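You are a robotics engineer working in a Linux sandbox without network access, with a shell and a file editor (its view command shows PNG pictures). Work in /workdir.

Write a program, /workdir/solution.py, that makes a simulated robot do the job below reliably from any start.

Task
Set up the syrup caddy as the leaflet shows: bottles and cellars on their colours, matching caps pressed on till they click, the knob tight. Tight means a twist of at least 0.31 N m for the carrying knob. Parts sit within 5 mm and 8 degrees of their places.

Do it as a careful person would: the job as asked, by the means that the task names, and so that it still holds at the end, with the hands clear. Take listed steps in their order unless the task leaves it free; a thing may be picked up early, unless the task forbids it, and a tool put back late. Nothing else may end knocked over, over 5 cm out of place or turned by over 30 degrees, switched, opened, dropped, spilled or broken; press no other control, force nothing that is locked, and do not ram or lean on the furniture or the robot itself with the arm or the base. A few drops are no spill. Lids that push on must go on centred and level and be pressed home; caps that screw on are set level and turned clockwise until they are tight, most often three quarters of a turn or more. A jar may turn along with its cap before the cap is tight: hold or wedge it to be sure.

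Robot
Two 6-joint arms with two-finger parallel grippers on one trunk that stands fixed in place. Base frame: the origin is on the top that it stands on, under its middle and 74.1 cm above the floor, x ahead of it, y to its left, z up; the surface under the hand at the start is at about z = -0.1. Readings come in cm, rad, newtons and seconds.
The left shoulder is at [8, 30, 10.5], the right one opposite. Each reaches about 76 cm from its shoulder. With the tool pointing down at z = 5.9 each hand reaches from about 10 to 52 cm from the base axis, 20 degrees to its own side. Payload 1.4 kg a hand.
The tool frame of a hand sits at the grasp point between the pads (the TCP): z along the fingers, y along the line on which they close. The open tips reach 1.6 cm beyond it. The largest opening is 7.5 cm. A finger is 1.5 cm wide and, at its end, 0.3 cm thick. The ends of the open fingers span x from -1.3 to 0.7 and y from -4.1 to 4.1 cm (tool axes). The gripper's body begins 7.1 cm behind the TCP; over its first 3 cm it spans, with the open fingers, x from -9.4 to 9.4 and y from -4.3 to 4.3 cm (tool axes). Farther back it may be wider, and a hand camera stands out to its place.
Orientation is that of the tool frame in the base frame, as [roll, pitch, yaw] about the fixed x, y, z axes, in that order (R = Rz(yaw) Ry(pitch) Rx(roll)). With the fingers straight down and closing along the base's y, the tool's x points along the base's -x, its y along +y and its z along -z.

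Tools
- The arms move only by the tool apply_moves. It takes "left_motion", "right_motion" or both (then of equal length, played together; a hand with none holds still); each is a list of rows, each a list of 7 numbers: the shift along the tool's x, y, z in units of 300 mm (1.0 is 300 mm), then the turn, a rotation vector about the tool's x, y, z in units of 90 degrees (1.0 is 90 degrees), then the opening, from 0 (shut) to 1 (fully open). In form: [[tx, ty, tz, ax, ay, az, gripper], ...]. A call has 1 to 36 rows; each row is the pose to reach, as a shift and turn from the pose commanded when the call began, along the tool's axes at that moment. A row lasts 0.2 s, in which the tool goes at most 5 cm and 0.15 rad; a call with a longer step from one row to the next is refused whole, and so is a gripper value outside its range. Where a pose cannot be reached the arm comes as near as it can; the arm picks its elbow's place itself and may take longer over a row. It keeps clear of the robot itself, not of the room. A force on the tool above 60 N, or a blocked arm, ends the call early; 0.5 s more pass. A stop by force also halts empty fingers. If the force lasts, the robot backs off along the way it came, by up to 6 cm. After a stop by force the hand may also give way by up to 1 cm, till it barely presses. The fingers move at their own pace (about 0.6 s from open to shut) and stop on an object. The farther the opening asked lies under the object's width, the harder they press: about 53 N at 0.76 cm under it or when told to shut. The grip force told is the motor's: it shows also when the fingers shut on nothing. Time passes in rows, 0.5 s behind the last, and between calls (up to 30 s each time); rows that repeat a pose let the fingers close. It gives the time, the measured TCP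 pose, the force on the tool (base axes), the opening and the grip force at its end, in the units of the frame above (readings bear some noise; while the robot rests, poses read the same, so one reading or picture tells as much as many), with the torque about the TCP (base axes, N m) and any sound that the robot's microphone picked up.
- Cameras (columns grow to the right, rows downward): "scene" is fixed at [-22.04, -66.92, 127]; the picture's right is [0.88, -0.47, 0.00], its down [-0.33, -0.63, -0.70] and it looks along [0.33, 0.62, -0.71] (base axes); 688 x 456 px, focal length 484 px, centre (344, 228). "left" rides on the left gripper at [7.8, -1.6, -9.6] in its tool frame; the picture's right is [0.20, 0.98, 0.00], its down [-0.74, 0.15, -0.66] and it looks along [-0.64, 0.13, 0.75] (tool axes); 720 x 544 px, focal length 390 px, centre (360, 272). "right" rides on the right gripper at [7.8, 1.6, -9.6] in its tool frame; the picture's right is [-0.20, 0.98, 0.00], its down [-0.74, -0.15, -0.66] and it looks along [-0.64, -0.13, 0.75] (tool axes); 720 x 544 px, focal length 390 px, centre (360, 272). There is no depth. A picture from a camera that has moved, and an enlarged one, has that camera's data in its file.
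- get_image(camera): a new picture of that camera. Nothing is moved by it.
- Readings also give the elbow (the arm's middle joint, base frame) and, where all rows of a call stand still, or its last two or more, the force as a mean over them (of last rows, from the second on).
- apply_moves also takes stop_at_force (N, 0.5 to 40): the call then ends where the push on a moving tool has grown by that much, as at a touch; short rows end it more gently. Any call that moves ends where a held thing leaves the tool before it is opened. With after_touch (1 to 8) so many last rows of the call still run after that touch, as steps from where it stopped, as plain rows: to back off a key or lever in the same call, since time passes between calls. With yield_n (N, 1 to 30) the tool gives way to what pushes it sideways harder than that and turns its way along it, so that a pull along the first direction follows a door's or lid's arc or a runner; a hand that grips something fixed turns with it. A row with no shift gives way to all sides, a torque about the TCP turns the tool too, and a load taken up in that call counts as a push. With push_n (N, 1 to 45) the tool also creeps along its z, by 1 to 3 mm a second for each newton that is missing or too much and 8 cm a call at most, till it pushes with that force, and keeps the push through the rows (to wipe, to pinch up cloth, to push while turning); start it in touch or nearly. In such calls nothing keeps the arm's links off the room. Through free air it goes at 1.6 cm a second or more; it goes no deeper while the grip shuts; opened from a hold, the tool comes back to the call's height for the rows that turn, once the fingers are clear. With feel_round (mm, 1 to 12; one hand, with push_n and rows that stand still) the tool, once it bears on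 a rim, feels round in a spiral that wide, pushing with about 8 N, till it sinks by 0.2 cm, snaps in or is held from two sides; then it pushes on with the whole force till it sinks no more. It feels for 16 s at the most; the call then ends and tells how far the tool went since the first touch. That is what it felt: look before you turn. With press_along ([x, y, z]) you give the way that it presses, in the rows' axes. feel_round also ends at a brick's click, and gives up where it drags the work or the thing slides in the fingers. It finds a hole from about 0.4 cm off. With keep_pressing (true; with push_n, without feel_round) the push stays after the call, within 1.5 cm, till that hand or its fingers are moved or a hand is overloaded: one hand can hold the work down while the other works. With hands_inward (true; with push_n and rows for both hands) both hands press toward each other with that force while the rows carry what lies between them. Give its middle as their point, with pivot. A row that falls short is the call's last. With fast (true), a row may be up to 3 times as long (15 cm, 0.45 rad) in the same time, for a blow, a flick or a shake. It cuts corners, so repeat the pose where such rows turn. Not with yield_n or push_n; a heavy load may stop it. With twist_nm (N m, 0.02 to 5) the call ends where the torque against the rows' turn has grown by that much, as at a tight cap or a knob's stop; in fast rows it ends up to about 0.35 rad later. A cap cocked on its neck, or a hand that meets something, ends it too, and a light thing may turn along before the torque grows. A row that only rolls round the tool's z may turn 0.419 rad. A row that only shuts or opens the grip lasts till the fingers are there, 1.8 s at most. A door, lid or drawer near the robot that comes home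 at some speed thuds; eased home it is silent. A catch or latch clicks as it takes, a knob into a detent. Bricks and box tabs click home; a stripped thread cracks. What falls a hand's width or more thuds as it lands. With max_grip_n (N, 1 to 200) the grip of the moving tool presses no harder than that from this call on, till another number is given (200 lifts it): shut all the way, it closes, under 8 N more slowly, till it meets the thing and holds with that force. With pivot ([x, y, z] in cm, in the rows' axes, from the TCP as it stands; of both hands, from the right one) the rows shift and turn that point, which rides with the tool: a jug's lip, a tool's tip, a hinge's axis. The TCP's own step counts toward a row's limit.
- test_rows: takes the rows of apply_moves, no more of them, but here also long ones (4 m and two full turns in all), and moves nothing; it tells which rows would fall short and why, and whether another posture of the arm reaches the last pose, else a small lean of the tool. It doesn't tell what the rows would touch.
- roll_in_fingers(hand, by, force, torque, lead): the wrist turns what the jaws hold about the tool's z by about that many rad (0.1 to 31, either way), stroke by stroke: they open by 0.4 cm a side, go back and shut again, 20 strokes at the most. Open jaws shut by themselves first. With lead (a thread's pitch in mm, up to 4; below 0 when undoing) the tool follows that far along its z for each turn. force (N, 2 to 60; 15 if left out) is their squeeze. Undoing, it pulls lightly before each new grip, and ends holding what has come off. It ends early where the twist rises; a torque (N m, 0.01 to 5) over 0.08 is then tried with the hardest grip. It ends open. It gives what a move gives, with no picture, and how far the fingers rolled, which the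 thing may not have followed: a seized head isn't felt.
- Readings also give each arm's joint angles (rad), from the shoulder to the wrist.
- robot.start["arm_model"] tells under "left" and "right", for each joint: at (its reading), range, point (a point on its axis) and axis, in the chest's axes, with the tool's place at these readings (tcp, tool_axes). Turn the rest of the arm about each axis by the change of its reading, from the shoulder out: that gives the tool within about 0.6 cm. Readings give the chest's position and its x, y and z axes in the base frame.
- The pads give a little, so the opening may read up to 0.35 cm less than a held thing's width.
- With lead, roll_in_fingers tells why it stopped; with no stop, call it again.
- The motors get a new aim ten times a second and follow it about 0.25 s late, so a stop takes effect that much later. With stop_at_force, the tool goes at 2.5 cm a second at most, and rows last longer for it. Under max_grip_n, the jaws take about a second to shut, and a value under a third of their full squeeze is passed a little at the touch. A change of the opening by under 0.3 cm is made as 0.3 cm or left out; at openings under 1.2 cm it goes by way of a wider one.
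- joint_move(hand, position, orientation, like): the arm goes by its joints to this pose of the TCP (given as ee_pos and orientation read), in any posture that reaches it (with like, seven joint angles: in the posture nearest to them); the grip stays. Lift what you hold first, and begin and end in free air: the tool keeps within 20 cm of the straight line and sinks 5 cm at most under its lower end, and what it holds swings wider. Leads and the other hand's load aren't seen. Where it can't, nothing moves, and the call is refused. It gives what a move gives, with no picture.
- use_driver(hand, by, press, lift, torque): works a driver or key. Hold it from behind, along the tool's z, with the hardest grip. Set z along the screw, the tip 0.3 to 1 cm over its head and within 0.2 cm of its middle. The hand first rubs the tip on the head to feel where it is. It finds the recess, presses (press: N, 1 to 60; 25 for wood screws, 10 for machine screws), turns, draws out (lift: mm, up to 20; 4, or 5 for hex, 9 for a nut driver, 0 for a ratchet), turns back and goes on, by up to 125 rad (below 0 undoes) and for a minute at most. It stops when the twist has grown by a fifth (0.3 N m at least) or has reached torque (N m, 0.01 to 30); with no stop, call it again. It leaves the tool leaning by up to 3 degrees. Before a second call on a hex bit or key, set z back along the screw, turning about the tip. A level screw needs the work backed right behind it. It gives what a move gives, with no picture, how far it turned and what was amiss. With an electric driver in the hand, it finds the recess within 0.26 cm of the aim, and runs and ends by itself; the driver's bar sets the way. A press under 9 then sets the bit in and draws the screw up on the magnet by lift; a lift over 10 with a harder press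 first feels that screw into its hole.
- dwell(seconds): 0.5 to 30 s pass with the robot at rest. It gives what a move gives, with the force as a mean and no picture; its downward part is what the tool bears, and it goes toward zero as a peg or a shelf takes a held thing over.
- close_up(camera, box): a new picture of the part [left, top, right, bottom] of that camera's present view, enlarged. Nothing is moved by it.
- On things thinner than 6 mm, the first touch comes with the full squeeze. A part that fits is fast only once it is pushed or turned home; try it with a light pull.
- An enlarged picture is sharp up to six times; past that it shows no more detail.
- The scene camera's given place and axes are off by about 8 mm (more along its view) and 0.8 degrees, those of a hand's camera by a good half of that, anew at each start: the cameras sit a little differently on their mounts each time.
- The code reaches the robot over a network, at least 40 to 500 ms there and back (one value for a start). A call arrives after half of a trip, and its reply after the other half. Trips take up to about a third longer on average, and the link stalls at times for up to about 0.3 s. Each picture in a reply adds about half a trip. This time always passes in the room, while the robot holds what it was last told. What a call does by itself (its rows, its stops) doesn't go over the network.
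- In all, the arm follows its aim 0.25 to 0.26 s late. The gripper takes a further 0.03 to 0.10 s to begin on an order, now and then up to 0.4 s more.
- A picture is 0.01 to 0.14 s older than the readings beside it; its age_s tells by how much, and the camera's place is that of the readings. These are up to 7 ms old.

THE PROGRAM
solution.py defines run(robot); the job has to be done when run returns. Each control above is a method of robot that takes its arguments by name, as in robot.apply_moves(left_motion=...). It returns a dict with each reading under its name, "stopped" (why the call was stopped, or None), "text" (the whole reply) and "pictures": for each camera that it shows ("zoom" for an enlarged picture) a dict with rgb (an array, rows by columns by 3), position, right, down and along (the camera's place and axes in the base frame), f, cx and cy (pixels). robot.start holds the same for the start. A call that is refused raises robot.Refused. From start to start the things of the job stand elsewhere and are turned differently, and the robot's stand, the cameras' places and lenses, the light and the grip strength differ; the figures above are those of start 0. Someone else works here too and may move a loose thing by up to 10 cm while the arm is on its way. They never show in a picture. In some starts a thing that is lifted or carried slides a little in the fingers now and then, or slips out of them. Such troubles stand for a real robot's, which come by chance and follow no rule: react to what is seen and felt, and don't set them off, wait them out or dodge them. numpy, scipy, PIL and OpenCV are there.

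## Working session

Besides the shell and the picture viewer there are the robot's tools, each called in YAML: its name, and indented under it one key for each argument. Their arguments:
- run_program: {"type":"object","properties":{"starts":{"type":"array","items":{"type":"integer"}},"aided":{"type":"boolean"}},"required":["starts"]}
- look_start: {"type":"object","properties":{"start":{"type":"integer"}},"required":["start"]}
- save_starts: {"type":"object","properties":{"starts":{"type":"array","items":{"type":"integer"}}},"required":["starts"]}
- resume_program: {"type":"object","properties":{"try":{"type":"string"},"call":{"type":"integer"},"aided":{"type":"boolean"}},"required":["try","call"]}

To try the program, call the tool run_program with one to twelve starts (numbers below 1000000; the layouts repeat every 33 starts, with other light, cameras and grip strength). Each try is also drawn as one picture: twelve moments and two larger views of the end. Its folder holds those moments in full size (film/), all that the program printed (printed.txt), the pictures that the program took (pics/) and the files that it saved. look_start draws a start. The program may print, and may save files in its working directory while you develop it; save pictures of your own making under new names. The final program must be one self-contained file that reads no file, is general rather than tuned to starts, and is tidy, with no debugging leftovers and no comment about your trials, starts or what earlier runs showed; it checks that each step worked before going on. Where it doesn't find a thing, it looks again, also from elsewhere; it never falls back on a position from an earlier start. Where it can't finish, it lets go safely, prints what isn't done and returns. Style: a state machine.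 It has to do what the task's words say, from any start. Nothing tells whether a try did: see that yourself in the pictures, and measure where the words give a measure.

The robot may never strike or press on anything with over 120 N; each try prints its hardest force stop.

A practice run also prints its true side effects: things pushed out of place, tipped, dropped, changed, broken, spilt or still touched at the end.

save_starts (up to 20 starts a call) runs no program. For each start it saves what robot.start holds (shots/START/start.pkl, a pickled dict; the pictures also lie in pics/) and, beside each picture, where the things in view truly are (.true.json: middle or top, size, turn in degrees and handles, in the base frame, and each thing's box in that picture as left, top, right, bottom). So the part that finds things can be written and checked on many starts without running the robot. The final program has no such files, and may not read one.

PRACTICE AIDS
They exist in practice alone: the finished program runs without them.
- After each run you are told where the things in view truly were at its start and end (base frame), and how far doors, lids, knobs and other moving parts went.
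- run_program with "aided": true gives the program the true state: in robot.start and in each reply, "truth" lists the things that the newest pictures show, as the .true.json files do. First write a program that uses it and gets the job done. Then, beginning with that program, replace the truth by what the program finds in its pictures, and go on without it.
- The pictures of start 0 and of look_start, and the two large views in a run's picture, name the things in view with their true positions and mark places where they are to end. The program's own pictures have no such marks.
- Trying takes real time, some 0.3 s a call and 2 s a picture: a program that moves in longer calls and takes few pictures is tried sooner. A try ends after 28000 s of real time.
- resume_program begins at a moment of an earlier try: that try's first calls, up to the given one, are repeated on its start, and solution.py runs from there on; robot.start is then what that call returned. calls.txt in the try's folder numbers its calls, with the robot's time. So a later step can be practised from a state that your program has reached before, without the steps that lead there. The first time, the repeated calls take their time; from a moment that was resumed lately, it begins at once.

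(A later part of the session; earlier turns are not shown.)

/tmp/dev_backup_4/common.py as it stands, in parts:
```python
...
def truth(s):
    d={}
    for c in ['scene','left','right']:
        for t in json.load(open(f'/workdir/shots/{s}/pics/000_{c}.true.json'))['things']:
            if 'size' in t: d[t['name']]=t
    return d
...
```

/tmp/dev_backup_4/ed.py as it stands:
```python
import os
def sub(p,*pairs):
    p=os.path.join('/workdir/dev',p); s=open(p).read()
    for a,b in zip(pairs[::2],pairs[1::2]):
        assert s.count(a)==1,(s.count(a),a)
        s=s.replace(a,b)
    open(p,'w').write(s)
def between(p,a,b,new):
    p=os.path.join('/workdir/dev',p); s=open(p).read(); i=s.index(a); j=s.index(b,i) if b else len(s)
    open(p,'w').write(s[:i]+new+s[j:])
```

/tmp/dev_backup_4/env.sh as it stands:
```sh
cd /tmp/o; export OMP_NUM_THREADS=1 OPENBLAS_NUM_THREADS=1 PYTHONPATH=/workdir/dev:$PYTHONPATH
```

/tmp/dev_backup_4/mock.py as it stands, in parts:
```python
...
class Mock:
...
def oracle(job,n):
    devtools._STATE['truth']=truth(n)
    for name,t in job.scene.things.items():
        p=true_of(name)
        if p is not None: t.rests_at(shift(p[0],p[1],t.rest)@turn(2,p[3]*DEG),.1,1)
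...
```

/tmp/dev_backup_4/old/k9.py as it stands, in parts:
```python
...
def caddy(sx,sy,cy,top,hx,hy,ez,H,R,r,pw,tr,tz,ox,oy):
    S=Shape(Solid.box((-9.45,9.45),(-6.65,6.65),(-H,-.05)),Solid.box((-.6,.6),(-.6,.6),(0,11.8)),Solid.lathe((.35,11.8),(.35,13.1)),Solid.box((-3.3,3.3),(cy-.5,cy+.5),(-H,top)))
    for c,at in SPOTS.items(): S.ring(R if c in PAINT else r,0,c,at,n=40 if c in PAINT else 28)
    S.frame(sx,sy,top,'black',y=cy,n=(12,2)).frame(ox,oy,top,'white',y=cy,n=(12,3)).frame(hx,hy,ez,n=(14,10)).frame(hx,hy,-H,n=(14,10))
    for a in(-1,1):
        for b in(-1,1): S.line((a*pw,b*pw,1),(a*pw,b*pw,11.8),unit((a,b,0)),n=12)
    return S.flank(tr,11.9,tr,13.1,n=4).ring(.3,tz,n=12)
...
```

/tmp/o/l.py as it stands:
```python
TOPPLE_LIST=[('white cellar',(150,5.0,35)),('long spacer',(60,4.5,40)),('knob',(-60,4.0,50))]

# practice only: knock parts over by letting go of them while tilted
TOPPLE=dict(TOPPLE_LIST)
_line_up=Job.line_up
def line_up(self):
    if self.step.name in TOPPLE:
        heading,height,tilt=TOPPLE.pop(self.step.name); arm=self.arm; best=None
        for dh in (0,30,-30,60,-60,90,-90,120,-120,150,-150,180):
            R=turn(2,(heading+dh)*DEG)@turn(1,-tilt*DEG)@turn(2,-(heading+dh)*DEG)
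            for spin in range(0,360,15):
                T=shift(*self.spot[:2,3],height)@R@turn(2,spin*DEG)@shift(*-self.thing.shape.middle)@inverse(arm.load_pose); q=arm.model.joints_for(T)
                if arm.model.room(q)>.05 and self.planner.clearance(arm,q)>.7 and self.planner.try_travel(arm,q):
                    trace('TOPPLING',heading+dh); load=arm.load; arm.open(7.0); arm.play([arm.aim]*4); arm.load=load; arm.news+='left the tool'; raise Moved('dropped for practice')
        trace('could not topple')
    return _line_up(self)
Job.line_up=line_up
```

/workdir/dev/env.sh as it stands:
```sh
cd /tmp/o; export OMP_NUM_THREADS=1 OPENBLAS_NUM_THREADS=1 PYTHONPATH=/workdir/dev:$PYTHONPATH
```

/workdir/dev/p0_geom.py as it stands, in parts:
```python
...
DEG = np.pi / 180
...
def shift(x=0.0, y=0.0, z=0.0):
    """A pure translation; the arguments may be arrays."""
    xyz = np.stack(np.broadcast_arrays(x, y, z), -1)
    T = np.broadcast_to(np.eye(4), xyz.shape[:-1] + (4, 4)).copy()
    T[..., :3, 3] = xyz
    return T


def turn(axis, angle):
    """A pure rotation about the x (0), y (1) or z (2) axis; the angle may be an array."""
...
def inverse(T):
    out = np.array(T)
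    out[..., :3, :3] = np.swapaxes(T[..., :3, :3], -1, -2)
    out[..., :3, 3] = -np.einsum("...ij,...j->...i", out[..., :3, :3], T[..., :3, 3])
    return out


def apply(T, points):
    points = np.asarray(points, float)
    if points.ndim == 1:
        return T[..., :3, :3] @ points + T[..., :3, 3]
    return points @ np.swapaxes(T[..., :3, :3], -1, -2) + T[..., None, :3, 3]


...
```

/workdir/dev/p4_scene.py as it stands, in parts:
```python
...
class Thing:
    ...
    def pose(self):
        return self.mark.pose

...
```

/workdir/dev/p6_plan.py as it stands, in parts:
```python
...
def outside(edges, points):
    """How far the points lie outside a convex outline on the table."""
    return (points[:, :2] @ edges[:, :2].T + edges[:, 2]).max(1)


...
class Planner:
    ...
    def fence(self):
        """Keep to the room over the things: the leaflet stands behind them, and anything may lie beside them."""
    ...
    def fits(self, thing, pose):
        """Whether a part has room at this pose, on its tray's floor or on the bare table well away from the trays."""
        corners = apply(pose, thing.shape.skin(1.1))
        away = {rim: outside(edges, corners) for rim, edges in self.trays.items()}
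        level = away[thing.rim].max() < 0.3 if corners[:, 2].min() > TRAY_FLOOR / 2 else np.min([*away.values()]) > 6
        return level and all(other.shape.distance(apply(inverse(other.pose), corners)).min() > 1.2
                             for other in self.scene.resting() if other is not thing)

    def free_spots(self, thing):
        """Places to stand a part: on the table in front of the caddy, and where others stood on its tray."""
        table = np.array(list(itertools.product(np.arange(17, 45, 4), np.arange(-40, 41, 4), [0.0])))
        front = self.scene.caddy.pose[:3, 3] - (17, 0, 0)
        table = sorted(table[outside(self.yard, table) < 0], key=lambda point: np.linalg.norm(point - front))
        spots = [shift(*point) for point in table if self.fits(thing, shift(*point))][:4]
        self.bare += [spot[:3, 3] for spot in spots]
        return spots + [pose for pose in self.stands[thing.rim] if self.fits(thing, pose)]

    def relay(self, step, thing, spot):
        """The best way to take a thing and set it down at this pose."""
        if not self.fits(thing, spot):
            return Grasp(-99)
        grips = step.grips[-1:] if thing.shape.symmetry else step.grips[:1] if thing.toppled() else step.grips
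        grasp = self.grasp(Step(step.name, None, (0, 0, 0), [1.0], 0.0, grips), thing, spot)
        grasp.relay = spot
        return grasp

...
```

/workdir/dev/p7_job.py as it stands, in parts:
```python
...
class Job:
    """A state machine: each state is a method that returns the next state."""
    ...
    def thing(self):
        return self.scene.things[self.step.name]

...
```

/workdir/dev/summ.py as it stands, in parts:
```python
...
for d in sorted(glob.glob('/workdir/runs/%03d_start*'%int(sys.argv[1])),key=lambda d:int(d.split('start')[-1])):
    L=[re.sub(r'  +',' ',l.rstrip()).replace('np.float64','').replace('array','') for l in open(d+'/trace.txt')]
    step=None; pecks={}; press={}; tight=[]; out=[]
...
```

```bash
. /workdir/dev/env.sh; cat > /tmp/o/sp.py <<'E'
from mock import *
builtins.trace=lambda *a: None
for n in range(20):
    r=Mock(n); j=Job(r); oracle(j,n); P=j.planner; P.fence(); T=truth(n); out=[]; rects=[]
    for name,rim in (('grey drying tray',1.1),('brown drying tray',1.6)):
        if name not in T: continue
        t=T[name]; M=shift(*t['centre'][:2])@turn(2,t['yaw']*DEG); c=apply(M,np.array([(a*t['size'][0]/2,b*t['size'][1]/2,0) for a in (-1,1) for b in (-1,1)]))
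        out.append(outside(P.trays[rim],c).round(0)); rects.append((M,np.array(t['size'][:2])/2))
    sp=[s for s in P.free_spots(j.scene.things['black cellar']) if s[2,3]==0]
    print(n,out,[(s[:2,3].tolist(),round(min((np.abs(apply(inverse(M),s[:3,3])[:2])-h).max() for M,h in rects),1)) for s in sp])
E
python /tmp/o/sp.py | sed 's/np.float64//g; s/array//g; s/\.0//g'
```

```text
0 [([2., 4., 3., 4.]), ([12.,  2.,  4.,  2.])] [([17, 12], (5.4)), ([17, -12], (4.6)), ([17, -16], (4.9)), ([25, -12], (1.6))]
1 [([14.,  4.,  6.,  4.]), ([8., 2., 4., 2.])] [([17, -4], (2.7)), ([29, 16], (6.6)), ([33, 16], (7)), ([37, 8], (11.8))]
2 [([7., 4., 7., 4.]), ([ 7.,  2., 11.,  2.])] [([17, 8], (10.4)), ([17, 4], (11.6)), ([17, 12], (6.4)), ([17, 0], (7.6))]
3 [([7., 4., 4., 4.]), ([ 7.,  2., 11.,  2.])] [([17, 0], (12.5)), ([17, -4], (8.5)), ([17, 4], (9.5)), ([21, 0], (12.9))]
4 [([7., 2., 4., 2.])] [([17, 0], (24.4)), ([17, -24], (4.2)), ([21, -24], (0.2)), ([17, -28], (4.7))]Traceback (most recent call last):
  File "/tmp/o/sp.py", line 10, in <module>
    print(n,out,[(s[:2,3].tolist(),round(min((np.abs(apply(inverse(M),s[:3,3])[:2])-h).max() for M,h in rects),1)) for s in sp])
                                         ~~~^^^^^^^^^^^^^^^^^^^^^^^^^^^^^^^^^^^^^^^^^^^^^^^^^^^^^^^^^^^^^^^^^^
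ValueError: min() iterable argument is empty
```

```bash
. /workdir/dev/env.sh; python - <<'E'
from ed import *
between('p6_plan.py','    def free_spots(self','    def relay(','''    def free_spots(self, thing):
        """Places to stand a part: where others stood on its tray, and on the table in front of the caddy."""
        table = np.array(list(itertools.product(np.arange(17, 45, 3), np.arange(-40, 41, 4), [0.0])))
        away = np.min([outside(edges, table) for edges in self.trays.values()], 0)
        merit = np.minimum(away, 12) - 0.4 * np.linalg.norm(table - self.scene.caddy.pose[:3, 3] + (15, 0, 0), axis=1)
        spots = [shift(*table[k]) for k in np.argsort(-merit) if outside(self.yard, table[[k]]) < 0]
        spots = list(itertools.islice((spot for spot in spots if self.fits(thing, spot)), 4))
        self.bare += [spot[:3, 3] for spot in spots]
        return [pose for pose in self.stands[thing.rim] if self.fits(thing, pose)] + spots

''')
sub('/tmp/o/sp.py','for M,h in rects),1)) for s in sp]','for M,h in rects),1)) for s in sp if rects]')
E
python /tmp/o/sp.py | sed 's/np.float64//g; s/array//g; s/\.0//g' | cut -d']' -f4- | cut -c1-120;  cd /workdir/dev; python build.py dev stop=screw resume 28:4 127 /tmp/o/l.py
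```

```text
 [([17, -12], (4.6)), ([23, -12], (1.7)), ([17, -16], (4.9)), ([20, -16], (1.9))]
 [([17, -4], (2.7)), ([35, 8], (12)), ([35, 12], (11.2)), ([38, 8], (11.6))]
 [([17, 8], (10.4)), ([17, 4], (11.6)), ([20, 4], (11.4)), ([17, 12], (6.4))]
 [([17, 0], (12.5)), ([20, 0], (12.9)), ([17, -4], (8.5)), ([20, -4], (8.9))]
, (4.2)), ([17, -28], (4.7)), ([17, 0], (24.4)), ([20, -24], (1.2))]


, (1.4)), ([20, -24], (0)), ([17, -28], (1.8)), ([17, 0], (24.2))]





, (9.7)), ([17, 0], (13.6)), ([20, -4], (10.3)), ([20, 0], (14.2))]
, (13.2)), ([29, 0], (13)), ([26, -4], (17.2)), ([29, -4], (17))]





try 028_start4 call 127
2352 lines
```

resume_program:
  try: "028_start4"
  call: 127
  aided: true

```text
start 4: the program ran to its end; ended at 747 s after 210 calls; force stops 0; side effects: sc knob is still touched; picture: runs/029_start4/film.png
truly, at the start (base frame, cm): syrup caddy base middle [26.3, -12.2, 7.1], turned -176.0 degrees; maple syrup bottle middle [39.9, 9.4, 5.0], turned -82.0 degrees; cherry syrup bottle middle [39.7, 22.6, 5.0], turned -79.0 degrees; blueberry syrup bottle middle [38.9, 16.3, 5.0], turned -82.0 degrees; apple syrup bottle middle [32.2, 18.9, 5.0], turned -82.0 degrees; small salt cellar middle [20.7, 20.9, 3.9], turned 113.0 degrees; small pepper cellar middle [22.5, 8.7, 3.9], turned -63.0 degrees; guide plate middle [43.4, -32.5, 2.7], turned -82.0 degrees; short spacer middle [30.1, -24.4, 1.5], turned 32.0 degrees; long spacer middle [33.6, -29.6, 3.3], turned -102.0 degrees; hotcake sign middle [26.9, -39.4, 4.0], turned -82.0 degrees; yellow pour cap middle [26.1, 21.6, 1.9], turned -82.0 degrees; red pour cap middle [28.0, 7.7, 1.9], turned -82.0 degrees; green pour cap middle [33.5, 11.5, 1.9], turned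 -82.0 degrees; carrying knob middle [30.8, -40.5, 2.2], turned -3.0 degrees; brown drying tray middle [36.7, -33.5, 0.6], turned -82.0 degrees
truly, at the end (base frame, cm): syrup caddy base middle [26.3, -12.2, 7.1], turned -176.0 degrees; maple syrup bottle middle [39.9, 9.4, 5.0], turned -82.0 degrees; cherry syrup bottle middle [39.7, 22.6, 5.0], turned -79.0 degrees; blueberry syrup bottle middle [38.9, 16.3, 5.0], turned -82.0 degrees; apple syrup bottle middle [32.2, 19.0, 5.0], turned -85.0 degrees; small salt cellar middle [25.9, -7.5, 4.7], turned -55.0 degrees; small pepper cellar middle [26.4, -15.5, 4.7], turned -28.0 degrees; guide plate middle [26.3, -11.4, 5.2], turned 3.0 degrees; short spacer middle [26.4, -11.3, 2.3], turned -103.0 degrees; long spacer middle [26.2, -11.4, 9.9], turned 43.0 degrees; hotcake sign middle [27.0, -39.2, 4.0], turned -82.0 degrees; yellow pour cap middle [26.1, 21.6, 1.9], turned -82.0 degrees; red pour cap middle [28.0, 7.7, 1.9], turned -82.0 degrees; blue pour cap middle [27.3, 14.8, 1.9], turned -83.0 degrees; green pour cap middle [33.5, 11.5, 1.9], turned -82.0 degrees; carrying knob middle [26.3, -11.4, 15.6], turned 70.0 degrees
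line_up: dropped for practice
line_up: dropped for practice
line_up: dropped for practice
```

```bash
cd /workdir/dev; ls -la; wc -l p*.py; ls ../runs | tail -20; cat build.py; cat x_topple.py
```

```text
total 260
drwxr-xr-x 3 agent agent  4096 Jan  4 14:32 .
drwxr-xr-x 8 agent agent  4096 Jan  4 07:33 ..
-rw-r--r-- 1 agent agent  1558 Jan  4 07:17 build.py
-rw-r--r-- 1 agent agent   321 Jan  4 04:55 common.py
-rw-r--r-- 1 agent agent  4580 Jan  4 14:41 devtools.py
-rw-r--r-- 1 agent agent   387 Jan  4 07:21 ed.py
-rw-r--r-- 1 agent agent    95 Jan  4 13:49 env.sh
-rw-r--r-- 1 agent agent  3240 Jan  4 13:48 mock.py
-rw-r--r-- 1 agent agent   705 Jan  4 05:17 mont.py
drwxr-xr-x 2 agent agent  4096 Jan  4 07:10 old
-rw-r--r-- 1 agent agent  7121 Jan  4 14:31 p0_geom.py
-rw-r--r-- 1 agent agent 14902 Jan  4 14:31 p1_shapes.py
-rw-r--r-- 1 agent agent  9592 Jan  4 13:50 p2_vision.py
-rw-r--r-- 1 agent agent  9540 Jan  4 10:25 p3_calib.py
-rw-r--r-- 1 agent agent 20146 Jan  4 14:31 p4_scene.py
-rw-r--r-- 1 agent agent  6745 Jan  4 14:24 p5_arm.py
-rw-r--r-- 1 agent agent 27237 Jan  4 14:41 p6_plan.py
-rw-r--r-- 1 agent agent 24261 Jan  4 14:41 p7_job.py
-rw-r--r-- 1 agent agent   465 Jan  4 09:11 rt.py
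-rw-r--r-- 1 agent agent  4802 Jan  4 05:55 shapecal.py
-rw-r--r-- 1 agent agent   375 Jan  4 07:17 show.py
-rw-r--r-- 1 agent agent  1121 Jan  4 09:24 summ.py
-rw-r--r-- 1 agent agent   502 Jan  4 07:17 t1.py
-rw-r--r-- 1 agent agent   803 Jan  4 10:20 t10.py
-rw-r--r-- 1 agent agent   642 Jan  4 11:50 t11.py
-rw-r--r-- 1 agent agent  1802 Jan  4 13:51 t2.py
-rw-r--r-- 1 agent agent  1723 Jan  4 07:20 t3.py
-rw-r--r-- 1 agent agent  2042 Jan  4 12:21 t4.py
-rw-r--r-- 1 agent agent  1090 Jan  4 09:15 t5.py
-rw-r--r-- 1 agent agent   620 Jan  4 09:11 t6.py
-rw-r--r-- 1 agent agent   587 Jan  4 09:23 t7.py
-rw-r--r-- 1 agent agent   377 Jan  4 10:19 t8.py
-rw-r--r-- 1 agent agent   728 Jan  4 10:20 t9.py
-rwxr-xr-x 1 agent agent   373 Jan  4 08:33 tr.sh
-rw-r--r-- 1 agent agent  1246 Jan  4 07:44 x1.py
-rw-r--r-- 1 agent agent  1465 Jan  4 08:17 x2.py
-rw-r--r-- 1 agent agent  1449 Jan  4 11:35 x3.py
-rw-r--r-- 1 agent agent  1061 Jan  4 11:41 x4.py
-rw-r--r-- 1 agent agent   964 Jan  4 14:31 x_topple.py
   182 p0_geom.py
   289 p1_shapes.py
   176 p2_vision.py
   191 p3_calib.py
   355 p4_scene.py
   138 p5_arm.py
   436 p6_plan.py
   482 p7_job.py
  2249 total
022_start1
023_start4
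024_start0
024_start7
025_start1
025_start14
025_start16
025_start17
025_start18
025_start19
025_start36
025_start39
025_start4
025_start5
025_start7
025_start9
026_start18
027_start18
028_start4
029_start4
"""build.py [final | dev [resume RUN CALL] [extra.py]]"""
import sys,glob,re,base64,zlib,os
os.chdir(os.path.dirname(os.path.abspath(__file__)))
args=sys.argv[1:]; final=args[:1]==['final']
out=[]
for f in sorted(glob.glob('p[0-9]_*.py')):
    lines=[l for l in open(f).read().split('\n') if not re.match(r'from p\d_\w+ import',l)]
    if final: lines=[l for l in lines if not l.rstrip().endswith('# DEV')]
    out.append('\n'.join(lines).strip('\n'))
src='\n\n\n'.join(out)+'\n'
if not final:
    src+='\n'+open('devtools.py').read()+'\nCKPT=None\n'
    if 'resume' in args:
        k=args.index('resume'); a,_,b=args[k+1].partition(':'); run=glob.glob('../runs/%03d_start%s'%(int(a),b or '*'))[0]
        src+='CKPT=%r\n'%base64.b64encode(zlib.compress(open('%s/ckpt_%04d.pkl'%(run,int(args[k+2])),'rb').read()))
        print('try',os.path.basename(run),'call',args[k+2])
    src+='''
STOP=%r
def experiment(job,label): job.work(getattr(job,label))
def run(robot):
    robot=Counting(robot)
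    if CKPT: job,label=restore(zlib.decompress(base64.b64decode(CKPT)),robot,globals())
    else:
        pickle.dump({k:v for k,v in robot.start.items()},open('start.pkl','wb')); job,label=Job(robot),'begin'
    try: experiment(job,label)
    except Exception:
        import traceback; trace(traceback.format_exc()); raise
'''%next((a[5:] for a in args if a.startswith('stop=')),'-')
    for a in args:
        if a.endswith('.py'): src+=open(a).read()
compile(src,'solution.py','exec')
open('../solution.py','w').write(src); print(len(src.split('\n')),'lines')

# practice only: knock parts over by letting go of them while tilted
TOPPLE=dict(TOPPLE_LIST)
_line_up=Job.line_up
def line_up(self):
    if self.step.name in TOPPLE:
        heading,height,tilt=TOPPLE.pop(self.step.name); arm=self.arm; best=None
        for dh in (0,30,-30,60,-60,90,-90,120,-120,150,-150,180):
            R=turn(2,(heading+dh)*DEG)@turn(1,-tilt*DEG)@turn(2,-(heading+dh)*DEG)
            for spin in range(0,360,15):
                T=shift(*self.spot[:2,3],height)@R@turn(2,spin*DEG)@shift(*-self.thing.shape.middle)@inverse(arm.load_pose); q=arm.model.joints_for(T)
                if arm.model.room(q)>.05 and self.planner.clearance(arm,q)>.7 and self.planner.try_travel(arm,q):
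                    trace('TOPPLING',heading+dh); load=arm.load; arm.open(7.0); arm.play([arm.aim]*4); arm.load=load; arm.news+='left the tool'; raise Moved('dropped for practice')
        trace('could not topple')
    return _line_up(self)
Job.line_up=line_up
```

```bash
cd /workdir/dev; cp -r /workdir/dev /tmp/dev_backup_5; cat p0_geom.py p1_shapes.py
```

```text
import collections
import functools
import itertools

import cv2
import numpy as np
from scipy import ndimage
from scipy.sparse.csgraph import dijkstra
from scipy.spatial import ConvexHull
from scipy.spatial.transform import Rotation

# Lengths are in cm, angles in rad; poses are 4 x 4 matrices.
DEG = np.pi / 180
UP = np.array([0.0, 0.0, 1.0])
HANDS = ("left", "right")
JOINT_LEVERS = np.array([35, 35, 35, 25, 25, 25])    # about how far the hand goes per rad of each joint


# ---------------------------------------------------------------- geometry

def unit(v):
    v = np.asarray(v, float)
    return v / np.maximum(np.linalg.norm(v, axis=-1, keepdims=True), 1e-12)


def wrap(angle, period=2 * np.pi):
    return (angle + period / 2) % period - period / 2


def shift(x=0.0, y=0.0, z=0.0):
    """A pure translation; the arguments may be arrays."""
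    xyz = np.stack(np.broadcast_arrays(x, y, z), -1)
    T = np.broadcast_to(np.eye(4), xyz.shape[:-1] + (4, 4)).copy()
    T[..., :3, 3] = xyz
    return T


def turn(axis, angle):
    """A pure rotation about the x (0), y (1) or z (2) axis; the angle may be an array."""
    c, s = np.cos(angle), np.sin(angle)
    T = np.broadcast_to(np.eye(4), np.shape(c) + (4, 4)).copy()
    i, j = (axis + 1) % 3, (axis + 2) % 3
    T[..., i, i], T[..., j, j], T[..., i, j], T[..., j, i] = c, c, -s, s
    return T


def from_vector(v):
    """The poses with translation v[:3] and rotation vector v[3:]."""
    v = np.array(v, float)
    T = shift(v[..., 0], v[..., 1], v[..., 2])
    T[..., :3, :3] = Rotation.from_rotvec(v[..., 3:6]).as_matrix()
    return T


def to_vector(T):
    return np.concatenate([T[..., :3, 3], Rotation.from_matrix(T[..., :3, :3]).as_rotvec()], -1)


def small_vector(T):
    """A quicker to_vector for poses that turn only a little."""
    return np.concatenate([T[..., :3, 3], (T[..., (2, 0, 1), (1, 2, 0)] - T[..., (1, 2, 0), (2, 0, 1)]) / 2], -1)


def inverse(T):
    out = np.array(T)
    out[..., :3, :3] = np.swapaxes(T[..., :3, :3], -1, -2)
    out[..., :3, 3] = -np.einsum("...ij,...j->...i", out[..., :3, :3], T[..., :3, 3])
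    return out


def apply(T, points):
    points = np.asarray(points, float)
    if points.ndim == 1:
        return T[..., :3, :3] @ points + T[..., :3, 3]
    return points @ np.swapaxes(T[..., :3, :3], -1, -2) + T[..., None, :3, 3]


def adjoint(T):
    """Carries a small motion (shift, turn) from the frame T into its parent frame."""
    (x, y, z), out = T[:3, 3], np.zeros((6, 6))
    out[:3, :3] = out[3:, 3:] = T[:3, :3]
    out[:3, 3:] = np.array([[0, -z, y], [z, 0, -x], [-y, x, 0]]) @ T[:3, :3]
    return out


def spread(shifts, turns_in_degrees):
    """The covariance of a pose that is uncertain by so much along and about its axes."""
    return np.diag(np.r_[np.broadcast_to(shifts, 3), np.broadcast_to(turns_in_degrees, 3) * DEG] ** 2)


def level_spread(T, shifts, turns_in_degrees):
    """The same for a pose that is uncertain by so much along and about the table's axes."""
    carry = adjoint(inverse(T) @ shift(*T[:3, 3]))
    return carry @ spread(shifts, turns_in_degrees) @ carry.T


def lean_of(T):
    return np.arccos(np.clip(T[2, 2], -1, 1))


def yaw_of(T):
    return np.arctan2(T[1, 0], T[0, 0])


def upright(T, z):
    """The pose stood upright at this height."""
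    return shift(T[0, 3], T[1, 3], z) @ turn(2, yaw_of(T))


def from_stretch(points, a, b):
    """The distances of points from the stretch between a and b."""
    along = np.subtract(b, a)
    share = np.clip(((points - a) * along).sum(-1) / np.maximum((along * along).sum(-1), 1e-9), 0, 1)
    return np.linalg.norm(points - a - share[..., None] * along, axis=-1)


def hand_turn(yaw, tilt):
    """Fingers down, swung forward by tilt towards the heading yaw; they close level."""
    return turn(2, yaw) @ turn(1, np.pi - np.asarray(tilt))


def read_pose(reply, hand):
    T = shift(*reply[hand + "_ee_pos"])
    T[:3, :3] = Rotation.from_euler("xyz", reply[hand + "_orientation"]).as_matrix()
    return T


# -------------------------------------------------------------- kinematics

class Chain:
    """One arm: base yaw, shoulder, elbow, wrist pitch, wrist yaw and roll."""

    def __init__(self, start, hand):
        model = start["arm_model"][hand]
        at, point = np.array(model["at"]), np.array(model["point"]) + start["chest position"]
        axes = np.array(model["tool_axes"])
        tcp = np.array(model["tcp"]) + start["chest position"]
        self.foot = np.r_[point[0, :2], 0.0]
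        self.shoulder = np.array([np.linalg.norm(point[1, :2] - point[0, :2]), 0.0, point[1, 2]])
        self.upper = np.linalg.norm(point[3] - point[1])
        self.fore = np.linalg.norm(point[4] - point[3])
        self.bend = np.arccos(unit(point[3] - point[1]) @ unit(point[4] - point[3])) - at[3]
        self.wrist = (point[5] - point[4]) @ axes[2]
        self.tool = np.array([(tcp - point[6]) @ axes[0], 0.0, (tcp - point[5]) @ axes[2]])
        span = np.array(model["range"])
        self.high = np.array([2.4, span[1, 1], span[3, 1], span[4, 1], np.ptp(span[5]) / 2, span[6, 1]])
        self.low = np.array([-2.4, span[1, 0], 0.2 - self.bend, span[4, 0], -self.high[4], span[6, 0]])

    def frames(self, q):
        """The frames at the shoulder, elbow, wrist pitch, wrist centre and tool."""
        q = np.moveaxis(np.asarray(q, float), -1, 0)
        shoulder = shift(*self.foot) @ turn(2, q[0]) @ shift(*self.shoulder) @ turn(1, q[1])
        elbow = shoulder @ shift(z=self.upper) @ turn(1, q[2] + self.bend)
        pitch = elbow @ shift(z=self.fore) @ turn(1, q[3] - self.bend)
        centre = pitch @ shift(z=self.wrist) @ turn(0, q[4])
        return shoulder, elbow, pitch, centre, centre @ turn(2, q[5]) @ shift(*self.tool)

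    def forward(self, q):
        return self.frames(q)[-1]

    def solve(self, T):
        """The joints for tool poses; out of reach gives an elbow angle below its limit."""
        centre = apply(T, -self.tool) - self.foot
        yaw = np.arctan2(centre[..., 1], centre[..., 0])
        R = (turn(2, -yaw) @ T)[..., :3, :3]
        pitch = np.arctan2(R[..., 0, 2], R[..., 2, 2]) % (2 * np.pi)
        side = -np.arcsin(np.clip(R[..., 1, 2], -1, 1))
        roll = np.arctan2(R[..., 1, 0], R[..., 1, 1])
        x = np.hypot(centre[..., 0], centre[..., 1]) - self.shoulder[0] - self.wrist * np.sin(pitch)
        z = centre[..., 2] - self.shoulder[2] - self.wrist * np.cos(pitch)
        cosine = (x * x + z * z - self.upper ** 2 - self.fore ** 2) / (2 * self.upper * self.fore)
        fold = np.arccos(np.clip(cosine, -1, 1))
        lift = np.arctan2(x, z) - np.arctan2(self.fore * np.sin(fold), self.upper + self.fore * np.cos(fold))
        elbow = fold - self.bend - np.maximum(cosine - 1, 0)
        return np.stack([yaw, lift, elbow, pitch - lift - fold + self.bend, side, roll], -1)

    def within(self, q, margin):
        return np.clip(q, self.low + margin, self.high - margin)

    def room(self, q):
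        """How far the joints are from their nearest limit."""
        return np.minimum(q - self.low, self.high - q).min(-1)
from p0_geom import *  # DEV


# ------------------------------------------------------------------ shapes

# How the colour changes across an edge, from outside a painted face to inside it.
TINT = {None: (0, 0, 0), "red": (0.9, -0.7, -0.3), "green": (-1.0, 0.8, 0.2), "blue": (-0.7, -0.3, 1.0),
        "yellow": (0.55, 0.45, -1.0), "black": (-0.58, -0.58, -0.58), "white": (0.58, 0.58, 0.58)}
# Hue, its tolerance and the least saturation of the paints.
PAINT = {"red": (358, 17, 0.4), "yellow": (48, 13, 0.5), "green": (143, 35, 0.22), "blue": (222, 20, 0.3)}

# The caddy's frame is at the foot of its post, on top of its base; its slot lies towards +y.
BASE_HEIGHT = 1.2
POST_TOP, POST_SHOULDER = 13.3, 11.8
SLOT_Y, SLOT_TOP = 7.7, 1.35
SPOTS = {"green": (6.0, 3.1), "blue": (-6.0, 3.1), "red": (6.0, -3.1), "yellow": (-6.0, -3.1),
         "black": (0.0, 4.0), "white": (0.0, -4.0)}
SHORT_SPACER, LONG_SPACER, PLATE_HUB, PLATE_THICKNESS, BOTTLE_HEIGHT = 2.6, 6.1, 3.2, 0.4, 9.6
KNOB_SEAT, CAP_SEAT = SHORT_SPACER + PLATE_HUB + LONG_SPACER, 8.4
THREAD_PITCH, TIGHT = 0.125, 0.31    # cm per turn of the knob; N m
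TRAY_FLOOR, TRAY_RIBS, TRAY_RIMS = 0.4, 1.3, (1.1, 1.6)


def circle(n):
    angle = (np.arange(n) + 0.5) * 2 * np.pi / n
    return np.stack([np.cos(angle), np.sin(angle), np.zeros(n)], 1)


class Solid:
    """A convex body; round holes along z let the sight through."""

    def __init__(self, corners, holes=()):
        self.corners, self.holes = np.array(corners, float), holes
        self.hull = ConvexHull(self.corners)
        self.planes = np.unique(self.hull.equations.round(4), axis=0)

    @classmethod
    def box(cls, xs, ys, zs, holes=()):
        return cls(list(itertools.product(xs, ys, zs)), holes)

    @classmethod
    def lathe(cls, *profile):
        return cls(np.vstack([circle(12) * r * 1.02 + UP * z for r, z in profile]))

    def distance(self, points):
        return (self.planes[:, :3] @ points.reshape(-1, 3).T + self.planes[:, 3:]).max(0).reshape(points.shape[:-1])

    def hides(self, eye, points, grow):
        """Whether the body, grown by so much, lies between the eye and each point."""
        start = points @ self.planes[:, :3].T + self.planes[:, 3] - grow
        rate = (eye - points) @ self.planes[:, :3].T
        cross = -start / np.where(np.abs(rate) < 1e-9, 1e-9, rate)
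        enter = np.where(rate < -1e-9, cross, 0.0).max(1)
        leave = np.where(rate >= -1e-9, cross, 1.0).min(1)
        hidden = enter < leave
        for x, y, radius in self.holes:
            ends = [points + t[:, None] * (eye - points) for t in (enter, np.maximum(enter, leave))]
            hidden &= np.maximum(*[np.hypot(p[:, 0] - x, p[:, 1] - y) for p in ends]) > radius - grow
        return hidden

    def skin(self, spacing):
        """The corners, and points about so far apart over the surface."""
        points = []
        for a, b, c in self.corners[self.hull.simplices]:
            n = int(2 * max(np.linalg.norm(side) for side in (b - a, c - a, c - b)) / spacing) + 1
            points += [a + (b - a) * i / n + (c - a) * j / n for i in range(n + 1) for j in range(n + 1 - i)]
        points = np.array(points)
        cells = np.round(points / spacing)
        order = np.argsort(np.linalg.norm(points / spacing - cells, axis=1))
        return np.vstack([self.corners, points[order][np.unique(cells[order], axis=0, return_index=True)[1]]])


class Shape:
    """What a thing looks like (its edges and painted faces) and the room it takes."""

    def __init__(self, *solids, symmetry=0.0, crisp=1.0, leans=(90,)):
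        self.solids = solids
        self.symmetry = symmetry    # the turn after which it looks the same again; 0 if it is round
        self.crisp = crisp          # the share of its edges that shows at best
        self.leans = leans          # by how many degrees it leans when it has toppled
        self.corners = np.vstack([solid.corners for solid in solids])
        self.low, self.high = self.corners.min(0), self.corners.max(0)
        self.middle = (self.low + self.high) / 2
        self.reach = np.linalg.norm(self.corners - self.middle, axis=1).max()
        self.edges, self.flanks, self.faces, self.clues = [], [], np.zeros((0, 9)), []

    def add_edge(self, points, along, outward, tint, facing):
        """An edge; facing 1 or -1 keeps only its near or its far part."""
        size = np.ones((len(points), 1))
        self.edges.append(np.hstack([points, along * size, outward * size, TINT[tint] * size, facing * size]))
        return self

    def ring(self, r, z, tint=None, at=(0, 0), outward=(1, 0), facing=0, n=36, clue=False):
        radial = circle(n)
        if clue:
            self.clue(None, r, z, at)
        return self.add_edge(np.r_[at, z] + r * radial, np.cross(UP, radial),
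                             outward[0] * radial + outward[1] * UP, tint, facing)

    def line(self, a, b, outward, tint=None, facing=0, n=8):
        steps, along = (np.arange(n)[:, None] + 1.0) / (n + 1), np.subtract(b, a)
        return self.add_edge(a + steps * along, unit(along), unit(outward), tint, facing)

    def frame(self, half_x, half_y, z, tint=None, y=0.0, n=(8, 8)):
        for s in (-1, 1):
            self.line((-half_x, y + s * half_y, z), (half_x, y + s * half_y, z), (0, s, 0), tint, n=n[0])
            self.line((s * half_x, y - half_y, z), (s * half_x, y + half_y, z), (s, 0, 0), tint, n=n[1])
        return self

    def flank(self, r0, z0, r1, z1, tint=None, n=6):
        """The two outlines of a cone or cylinder."""
        steps = (np.arange(n) + 0.5) / n
        self.flanks.append((r0 + steps * (r1 - r0), z0 + steps * (z1 - z0), (r1 - r0) / (z1 - z0), tint))
        return self

    def add_face(self, points, normals, paint):
        size = np.ones((len(points), 1))
        self.faces = np.vstack([self.faces, np.hstack([points, normals * size, PAINT[paint] * size])])
        return self

    def face(self, paint, r, z, at=(0, 0), side=False):
        return self.add_face(np.r_[at, z] + r * circle(16), circle(16) if side else UP, paint)

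    def clue(self, paint, r, z, at=(0, 0)):
        """What to search the table for: a level ring or, with a paint, the near side of a band."""
        self.clues.append(((paint, r, z), np.r_[at, 0.0]))
        return self

    def outline(self, eye):
        """Points on the edges as seen from the eye, with their direction, outward normal and tint."""
        rows = np.vstack(self.edges)
        level = np.cross(rows[:, 3:6], UP)
        level *= np.where((level * rows[:, 6:9]).sum(1) < -1e-6, -1, 1)[:, None]
        rows = [rows[rows[:, 12] * ((eye - rows[:, :3]) * level).sum(1) >= 0, :12]]
        away, bearing = np.hypot(eye[0], eye[1]), np.arctan2(eye[1], eye[0])
        for r, z, slope, tint in self.flanks:
            cosine = (r[0] + slope * (eye[2] - z[0])) / max(away, 1e-6)
            for side in (-1, 1) if abs(cosine) < 0.9 else ():
                radial = turn(2, bearing + side * np.arccos(cosine))[:3, 0]
                rest = np.r_[unit(slope * radial + UP), unit(radial - slope * UP), TINT[tint]]
                rows.append(np.hstack([np.outer(r, radial) + np.outer(z, UP), np.tile(rest, (len(r), 1))]))
        return np.vstack(rows)

    def hides(self, eye, points, grow):
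        rays, to_middle = unit(points - eye), self.middle - eye
        close = to_middle @ to_middle - (rays @ to_middle) ** 2 < (self.reach + 0.5) ** 2
        hidden = np.zeros(len(points), bool)
        if close.any():
            hidden[close] = np.any([solid.hides(eye, points[close], grow) for solid in self.solids], 0)
        return hidden

    def distance(self, points):
        return np.min([solid.distance(points) for solid in self.solids], 0)

    @functools.lru_cache(maxsize=None)
    def skin(self, spacing):
        points = np.vstack([solid.skin(spacing) for solid in self.solids])
        return points[self.distance(points) > -0.05]


def carried(pose, rows, directions):
    """Rows that begin with a point and so many directions, in the pose's parent frame."""
    turned = [rows[:, 3 * k:3 * k + 3] @ pose[:3, :3].T for k in range(1, directions + 1)]
    return np.hstack([apply(pose, rows[:, :3]), *turned, rows[:, 3 * directions + 3:]])


class Group(Shape):
    """Several shapes that move as one; the members are (shape, pose in the group) pairs."""

    def __init__(self, members):
        super().__init__(Solid(np.vstack([apply(pose, shape.corners) for shape, pose in members])),
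                         symmetry=2 * np.pi, crisp=0.8)
        self.members = members
        self.faces = np.vstack([carried(pose, shape.faces, 1) for shape, pose in members])
        self.clues = [((paint, r, round(z + pose[2, 3], 1)), apply(pose, at))
                      for shape, pose in members for (paint, r, z), at in shape.clues]

    def outline(self, eye):
        parts = [carried(pose, shape.outline(apply(inverse(pose), eye)), 2) for shape, pose in self.members]
        rows, own = np.vstack(parts), np.repeat(np.eye(len(parts), dtype=bool), [len(part) for part in parts], 1)
        return rows[~(self.shades(eye, rows[:, :3], 0.12) & ~own).any(0)]

    def shades(self, eye, points, grow):
        """Whether each member hides each point."""
        return np.array([shape.hides(apply(inverse(pose), eye), apply(inverse(pose), points), grow)
                         for shape, pose in self.members])

    def hides(self, eye, points, grow):
        return self.shades(eye, points, grow).any(0)


def caddy_shape():
    shape = Shape(Solid.box((-9.5, 9.5), (-6.7, 6.7), (-BASE_HEIGHT, 0)),
                  Solid.box((-0.6, 0.6), (-0.6, 0.6), (0, POST_SHOULDER)),
                  Solid.lathe((0.39, POST_SHOULDER), (0.39, POST_TOP)),
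                  Solid.box((-3.4, 3.4), (SLOT_Y - 0.54, SLOT_Y + 0.54), (-BASE_HEIGHT, SLOT_TOP)),
                  symmetry=2 * np.pi)
    for colour, at in SPOTS.items():
        shape.ring(2.183 if colour in PAINT else 1.44, 0, colour, at, n=40 if colour in PAINT else 24)
        if colour in PAINT:
            shape.face(colour, 1.5, 0, at).clue(colour, 0, 0, at)
    for x, y in itertools.product((-0.58, 0.58), repeat=2):
        shape.line((x, y, 5), (x, y, POST_SHOULDER), (x, y, 0), n=6)
    shape.frame(3.12, 0.28, SLOT_TOP, "black", SLOT_Y, (16, 4)).frame(3.39, 0.535, SLOT_TOP, None, SLOT_Y, (16, 5))
    return shape.flank(0.38, POST_SHOULDER + 0.1, 0.38, POST_TOP - 0.2, n=3)


def spacer_shape(height):
    shape = Shape(Solid.lathe((1.29, 0), (1.29, height - 0.05)))
    shape.ring(1.265, height, "white", clue=True).ring(0.91, height - 0.09, "black", clue=True)
    return shape.flank(1.3, 0.1, 1.3, height - 0.1, n=int(2 * height) + 1).ring(1.3, 0.03, facing=1)


def plate_shape():
    holes = [(*at, 2.43 if colour in PAINT else 1.63) for colour, at in SPOTS.items()]
    shape = Shape(Solid.box((-9.2, 9.2), (-6.3, 6.3), (0, PLATE_THICKNESS), holes),
                  Solid.lathe((1.3, PLATE_THICKNESS), (1.3, PLATE_HUB)), symmetry=np.pi, leans=())
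    for x, y, r in holes:
        shape.ring(r, PLATE_THICKNESS, at=(x, y), n=32 if r > 2 else 24, clue=True)
    shape.frame(9.2, 6.3, PLATE_THICKNESS, n=(20, 14))
    return shape.frame(0.62, 0.62, PLATE_HUB, "black", n=(4, 4)).ring(1.3, PLATE_HUB, n=16)


def cellar_shape():
    shape = Shape(Solid.lathe((1.5, 0), (1.5, 5.55)), Solid.lathe((1.35, 5.55), (1.35, 6.76), (0.8, 7.37)), crisp=0.8)
    shape.ring(0.8, 7.37, n=24, clue=True).ring(1.35, 6.76, clue=True).ring(1.35, 5.55, facing=1)
    shape.ring(1.5, 5.55, clue=True).flank(1.35, 5.6, 1.35, 6.7, n=3)
    return shape.flank(1.5, 0.2, 1.5, 5.4, n=12).ring(1.5, 0.03, facing=1, n=24)


def knob_shape():
    shape = Shape(Solid.lathe((1.3, 0), (1.3, 1.87)), Solid.lathe((1.8, 1.87), (1.8, 3.38), (1.3, 3.88)),
                  leans=(90, 180))
    shape.ring(1.3, 3.88, clue=True).ring(1.8, 3.38, facing=1).ring(1.8, 3.38, "red", facing=-1, clue=True)
    shape.ring(1.8, 1.87, facing=1).ring(1.3, 0, "red", facing=1)
    shape.flank(1.8, 1.87, 1.8, 3.38, "red").flank(1.3, 0, 1.3, 1.8, "red").flank(1.8, 3.38, 1.3, 3.88, "red", n=2)
    return shape.face("red", 1.57, 3.66).face("red", 1.85, 2.6, side=True).clue("red", 0, 3.0)


def bottle_shape(colour):
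    shape = Shape(Solid.lathe((2.3, 0), (2.3, 6.8), (1.45, 8.1)), Solid.lathe((1.45, 8.1), (1.45, 9.55)), crisp=0.9)
    shape.ring(2.34, 6.61, colour, outward=(0.01, 1), facing=1, n=56)
    shape.ring(2.34, 3.5, colour, outward=(0.01, -1), facing=1, n=56).flank(2.34, 3.5, 2.34, 6.6, colour, n=4)
    shape.ring(1.455, 9.57, clue=True, n=24).ring(1.15, 9.57, n=16).flank(1.455, 8.2, 1.455, 9.3, n=3)
    for z in (3.85, 6.25):
        shape.face(colour, 2.36, z, side=True).clue(colour, 2.34, z)
    return shape


def cap_shape(colour):
    shape = Shape(Solid.lathe((1.9, 0), (1.9, 1.56), (0.57, 1.96)), Solid.lathe((0.57, 1.96), (0.3, 3.28)),
                  leans=(90, 133))
    shape.ring(1.9, 1.56, facing=1, n=48).ring(1.9, 1.56, colour, facing=-1, n=48, clue=True)
    shape.ring(1.9, 0, colour, facing=1, n=48).ring(0.3, 3.28, n=12)
    shape.flank(1.925, 0.1, 1.925, 1.5, colour, n=4).flank(0.57, 1.96, 0.3, 3.28, n=4)
    return shape.face(colour, 1.4, 1.75).face(colour, 1.96, 0.8, side=True).clue(colour, 0, 1.3)


def sign_shape():
    shape = Shape(Solid.box((-3, 3), (-0.2, 0.2), (0, 7.5)), symmetry=np.pi)
    for s in (-1, 1):
        y = 0.2 * s
        shape.line((-3, y, 7.5), (3, y, 7.5), (0, s, 0), "white", n=14)
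        shape.line((2.98 * s, -0.2, 7.5), (2.98 * s, 0.2, 7.5), (s, 0, 0), n=3)
        shape.line((2.98 * s, -0.2, 0), (2.98 * s, 0.2, 0), (s, 0, 0), facing=1, n=3)
        shape.line((-3, y, 6.5), (3, y, 6.5), (0, 0.01 * s, 1), "white", facing=1, n=14)
        for x in (-2.98, 2.98):
            shape.line((x, y, 1.2), (x, y, 6.4), (x, 0, 0), n=11)
        shape.add_face(np.linspace((-2.5, 1.1 * y, 7), (2.5, 1.1 * y, 7), 8), (0, s, 0), "red")
    for x in np.linspace(-2.6, 2.6, 7):
        shape.clue("white", 0.01, 7.5, (x, 0))
    return shape


# A finger's sections in the tool frame: z, its front and back along x, and its thickness.
FINGER = ((1.6, 0.5, -0.75, 0.27), (-1.35, 0.72, -3.2, 0.75), (-4.2, 0.85, -6.2, 2.1), (-5.2, 0.9, -9.5, 2.6),
          (-7.0, 0.95, -9.5, 2.6))
FULL_OPENING = 7.5
PAD = np.array([-0.25, 0.0, 0.8])   # the point between the pads where things are held


@functools.lru_cache(maxsize=None)
def hand_shape(opening):
    """The gripper's body and its fingers."""
    solids = [Solid.box((-9.4, 0.6), (-4.3, 4.3), (-8.9, -6.4)), Solid.box((-9.2, -7.0), (-1.4, 1.4), (-10.7, -8.9))]
    for side, sections in itertools.product((-1, 1), zip(FINGER, FINGER[1:])):
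        solids.append(Solid([(x, side * (opening / 2 + y), z) for z, front, back, thick in sections
                             for x in (front, back) for y in (0, thick)]))
    return Shape(*solids)
```

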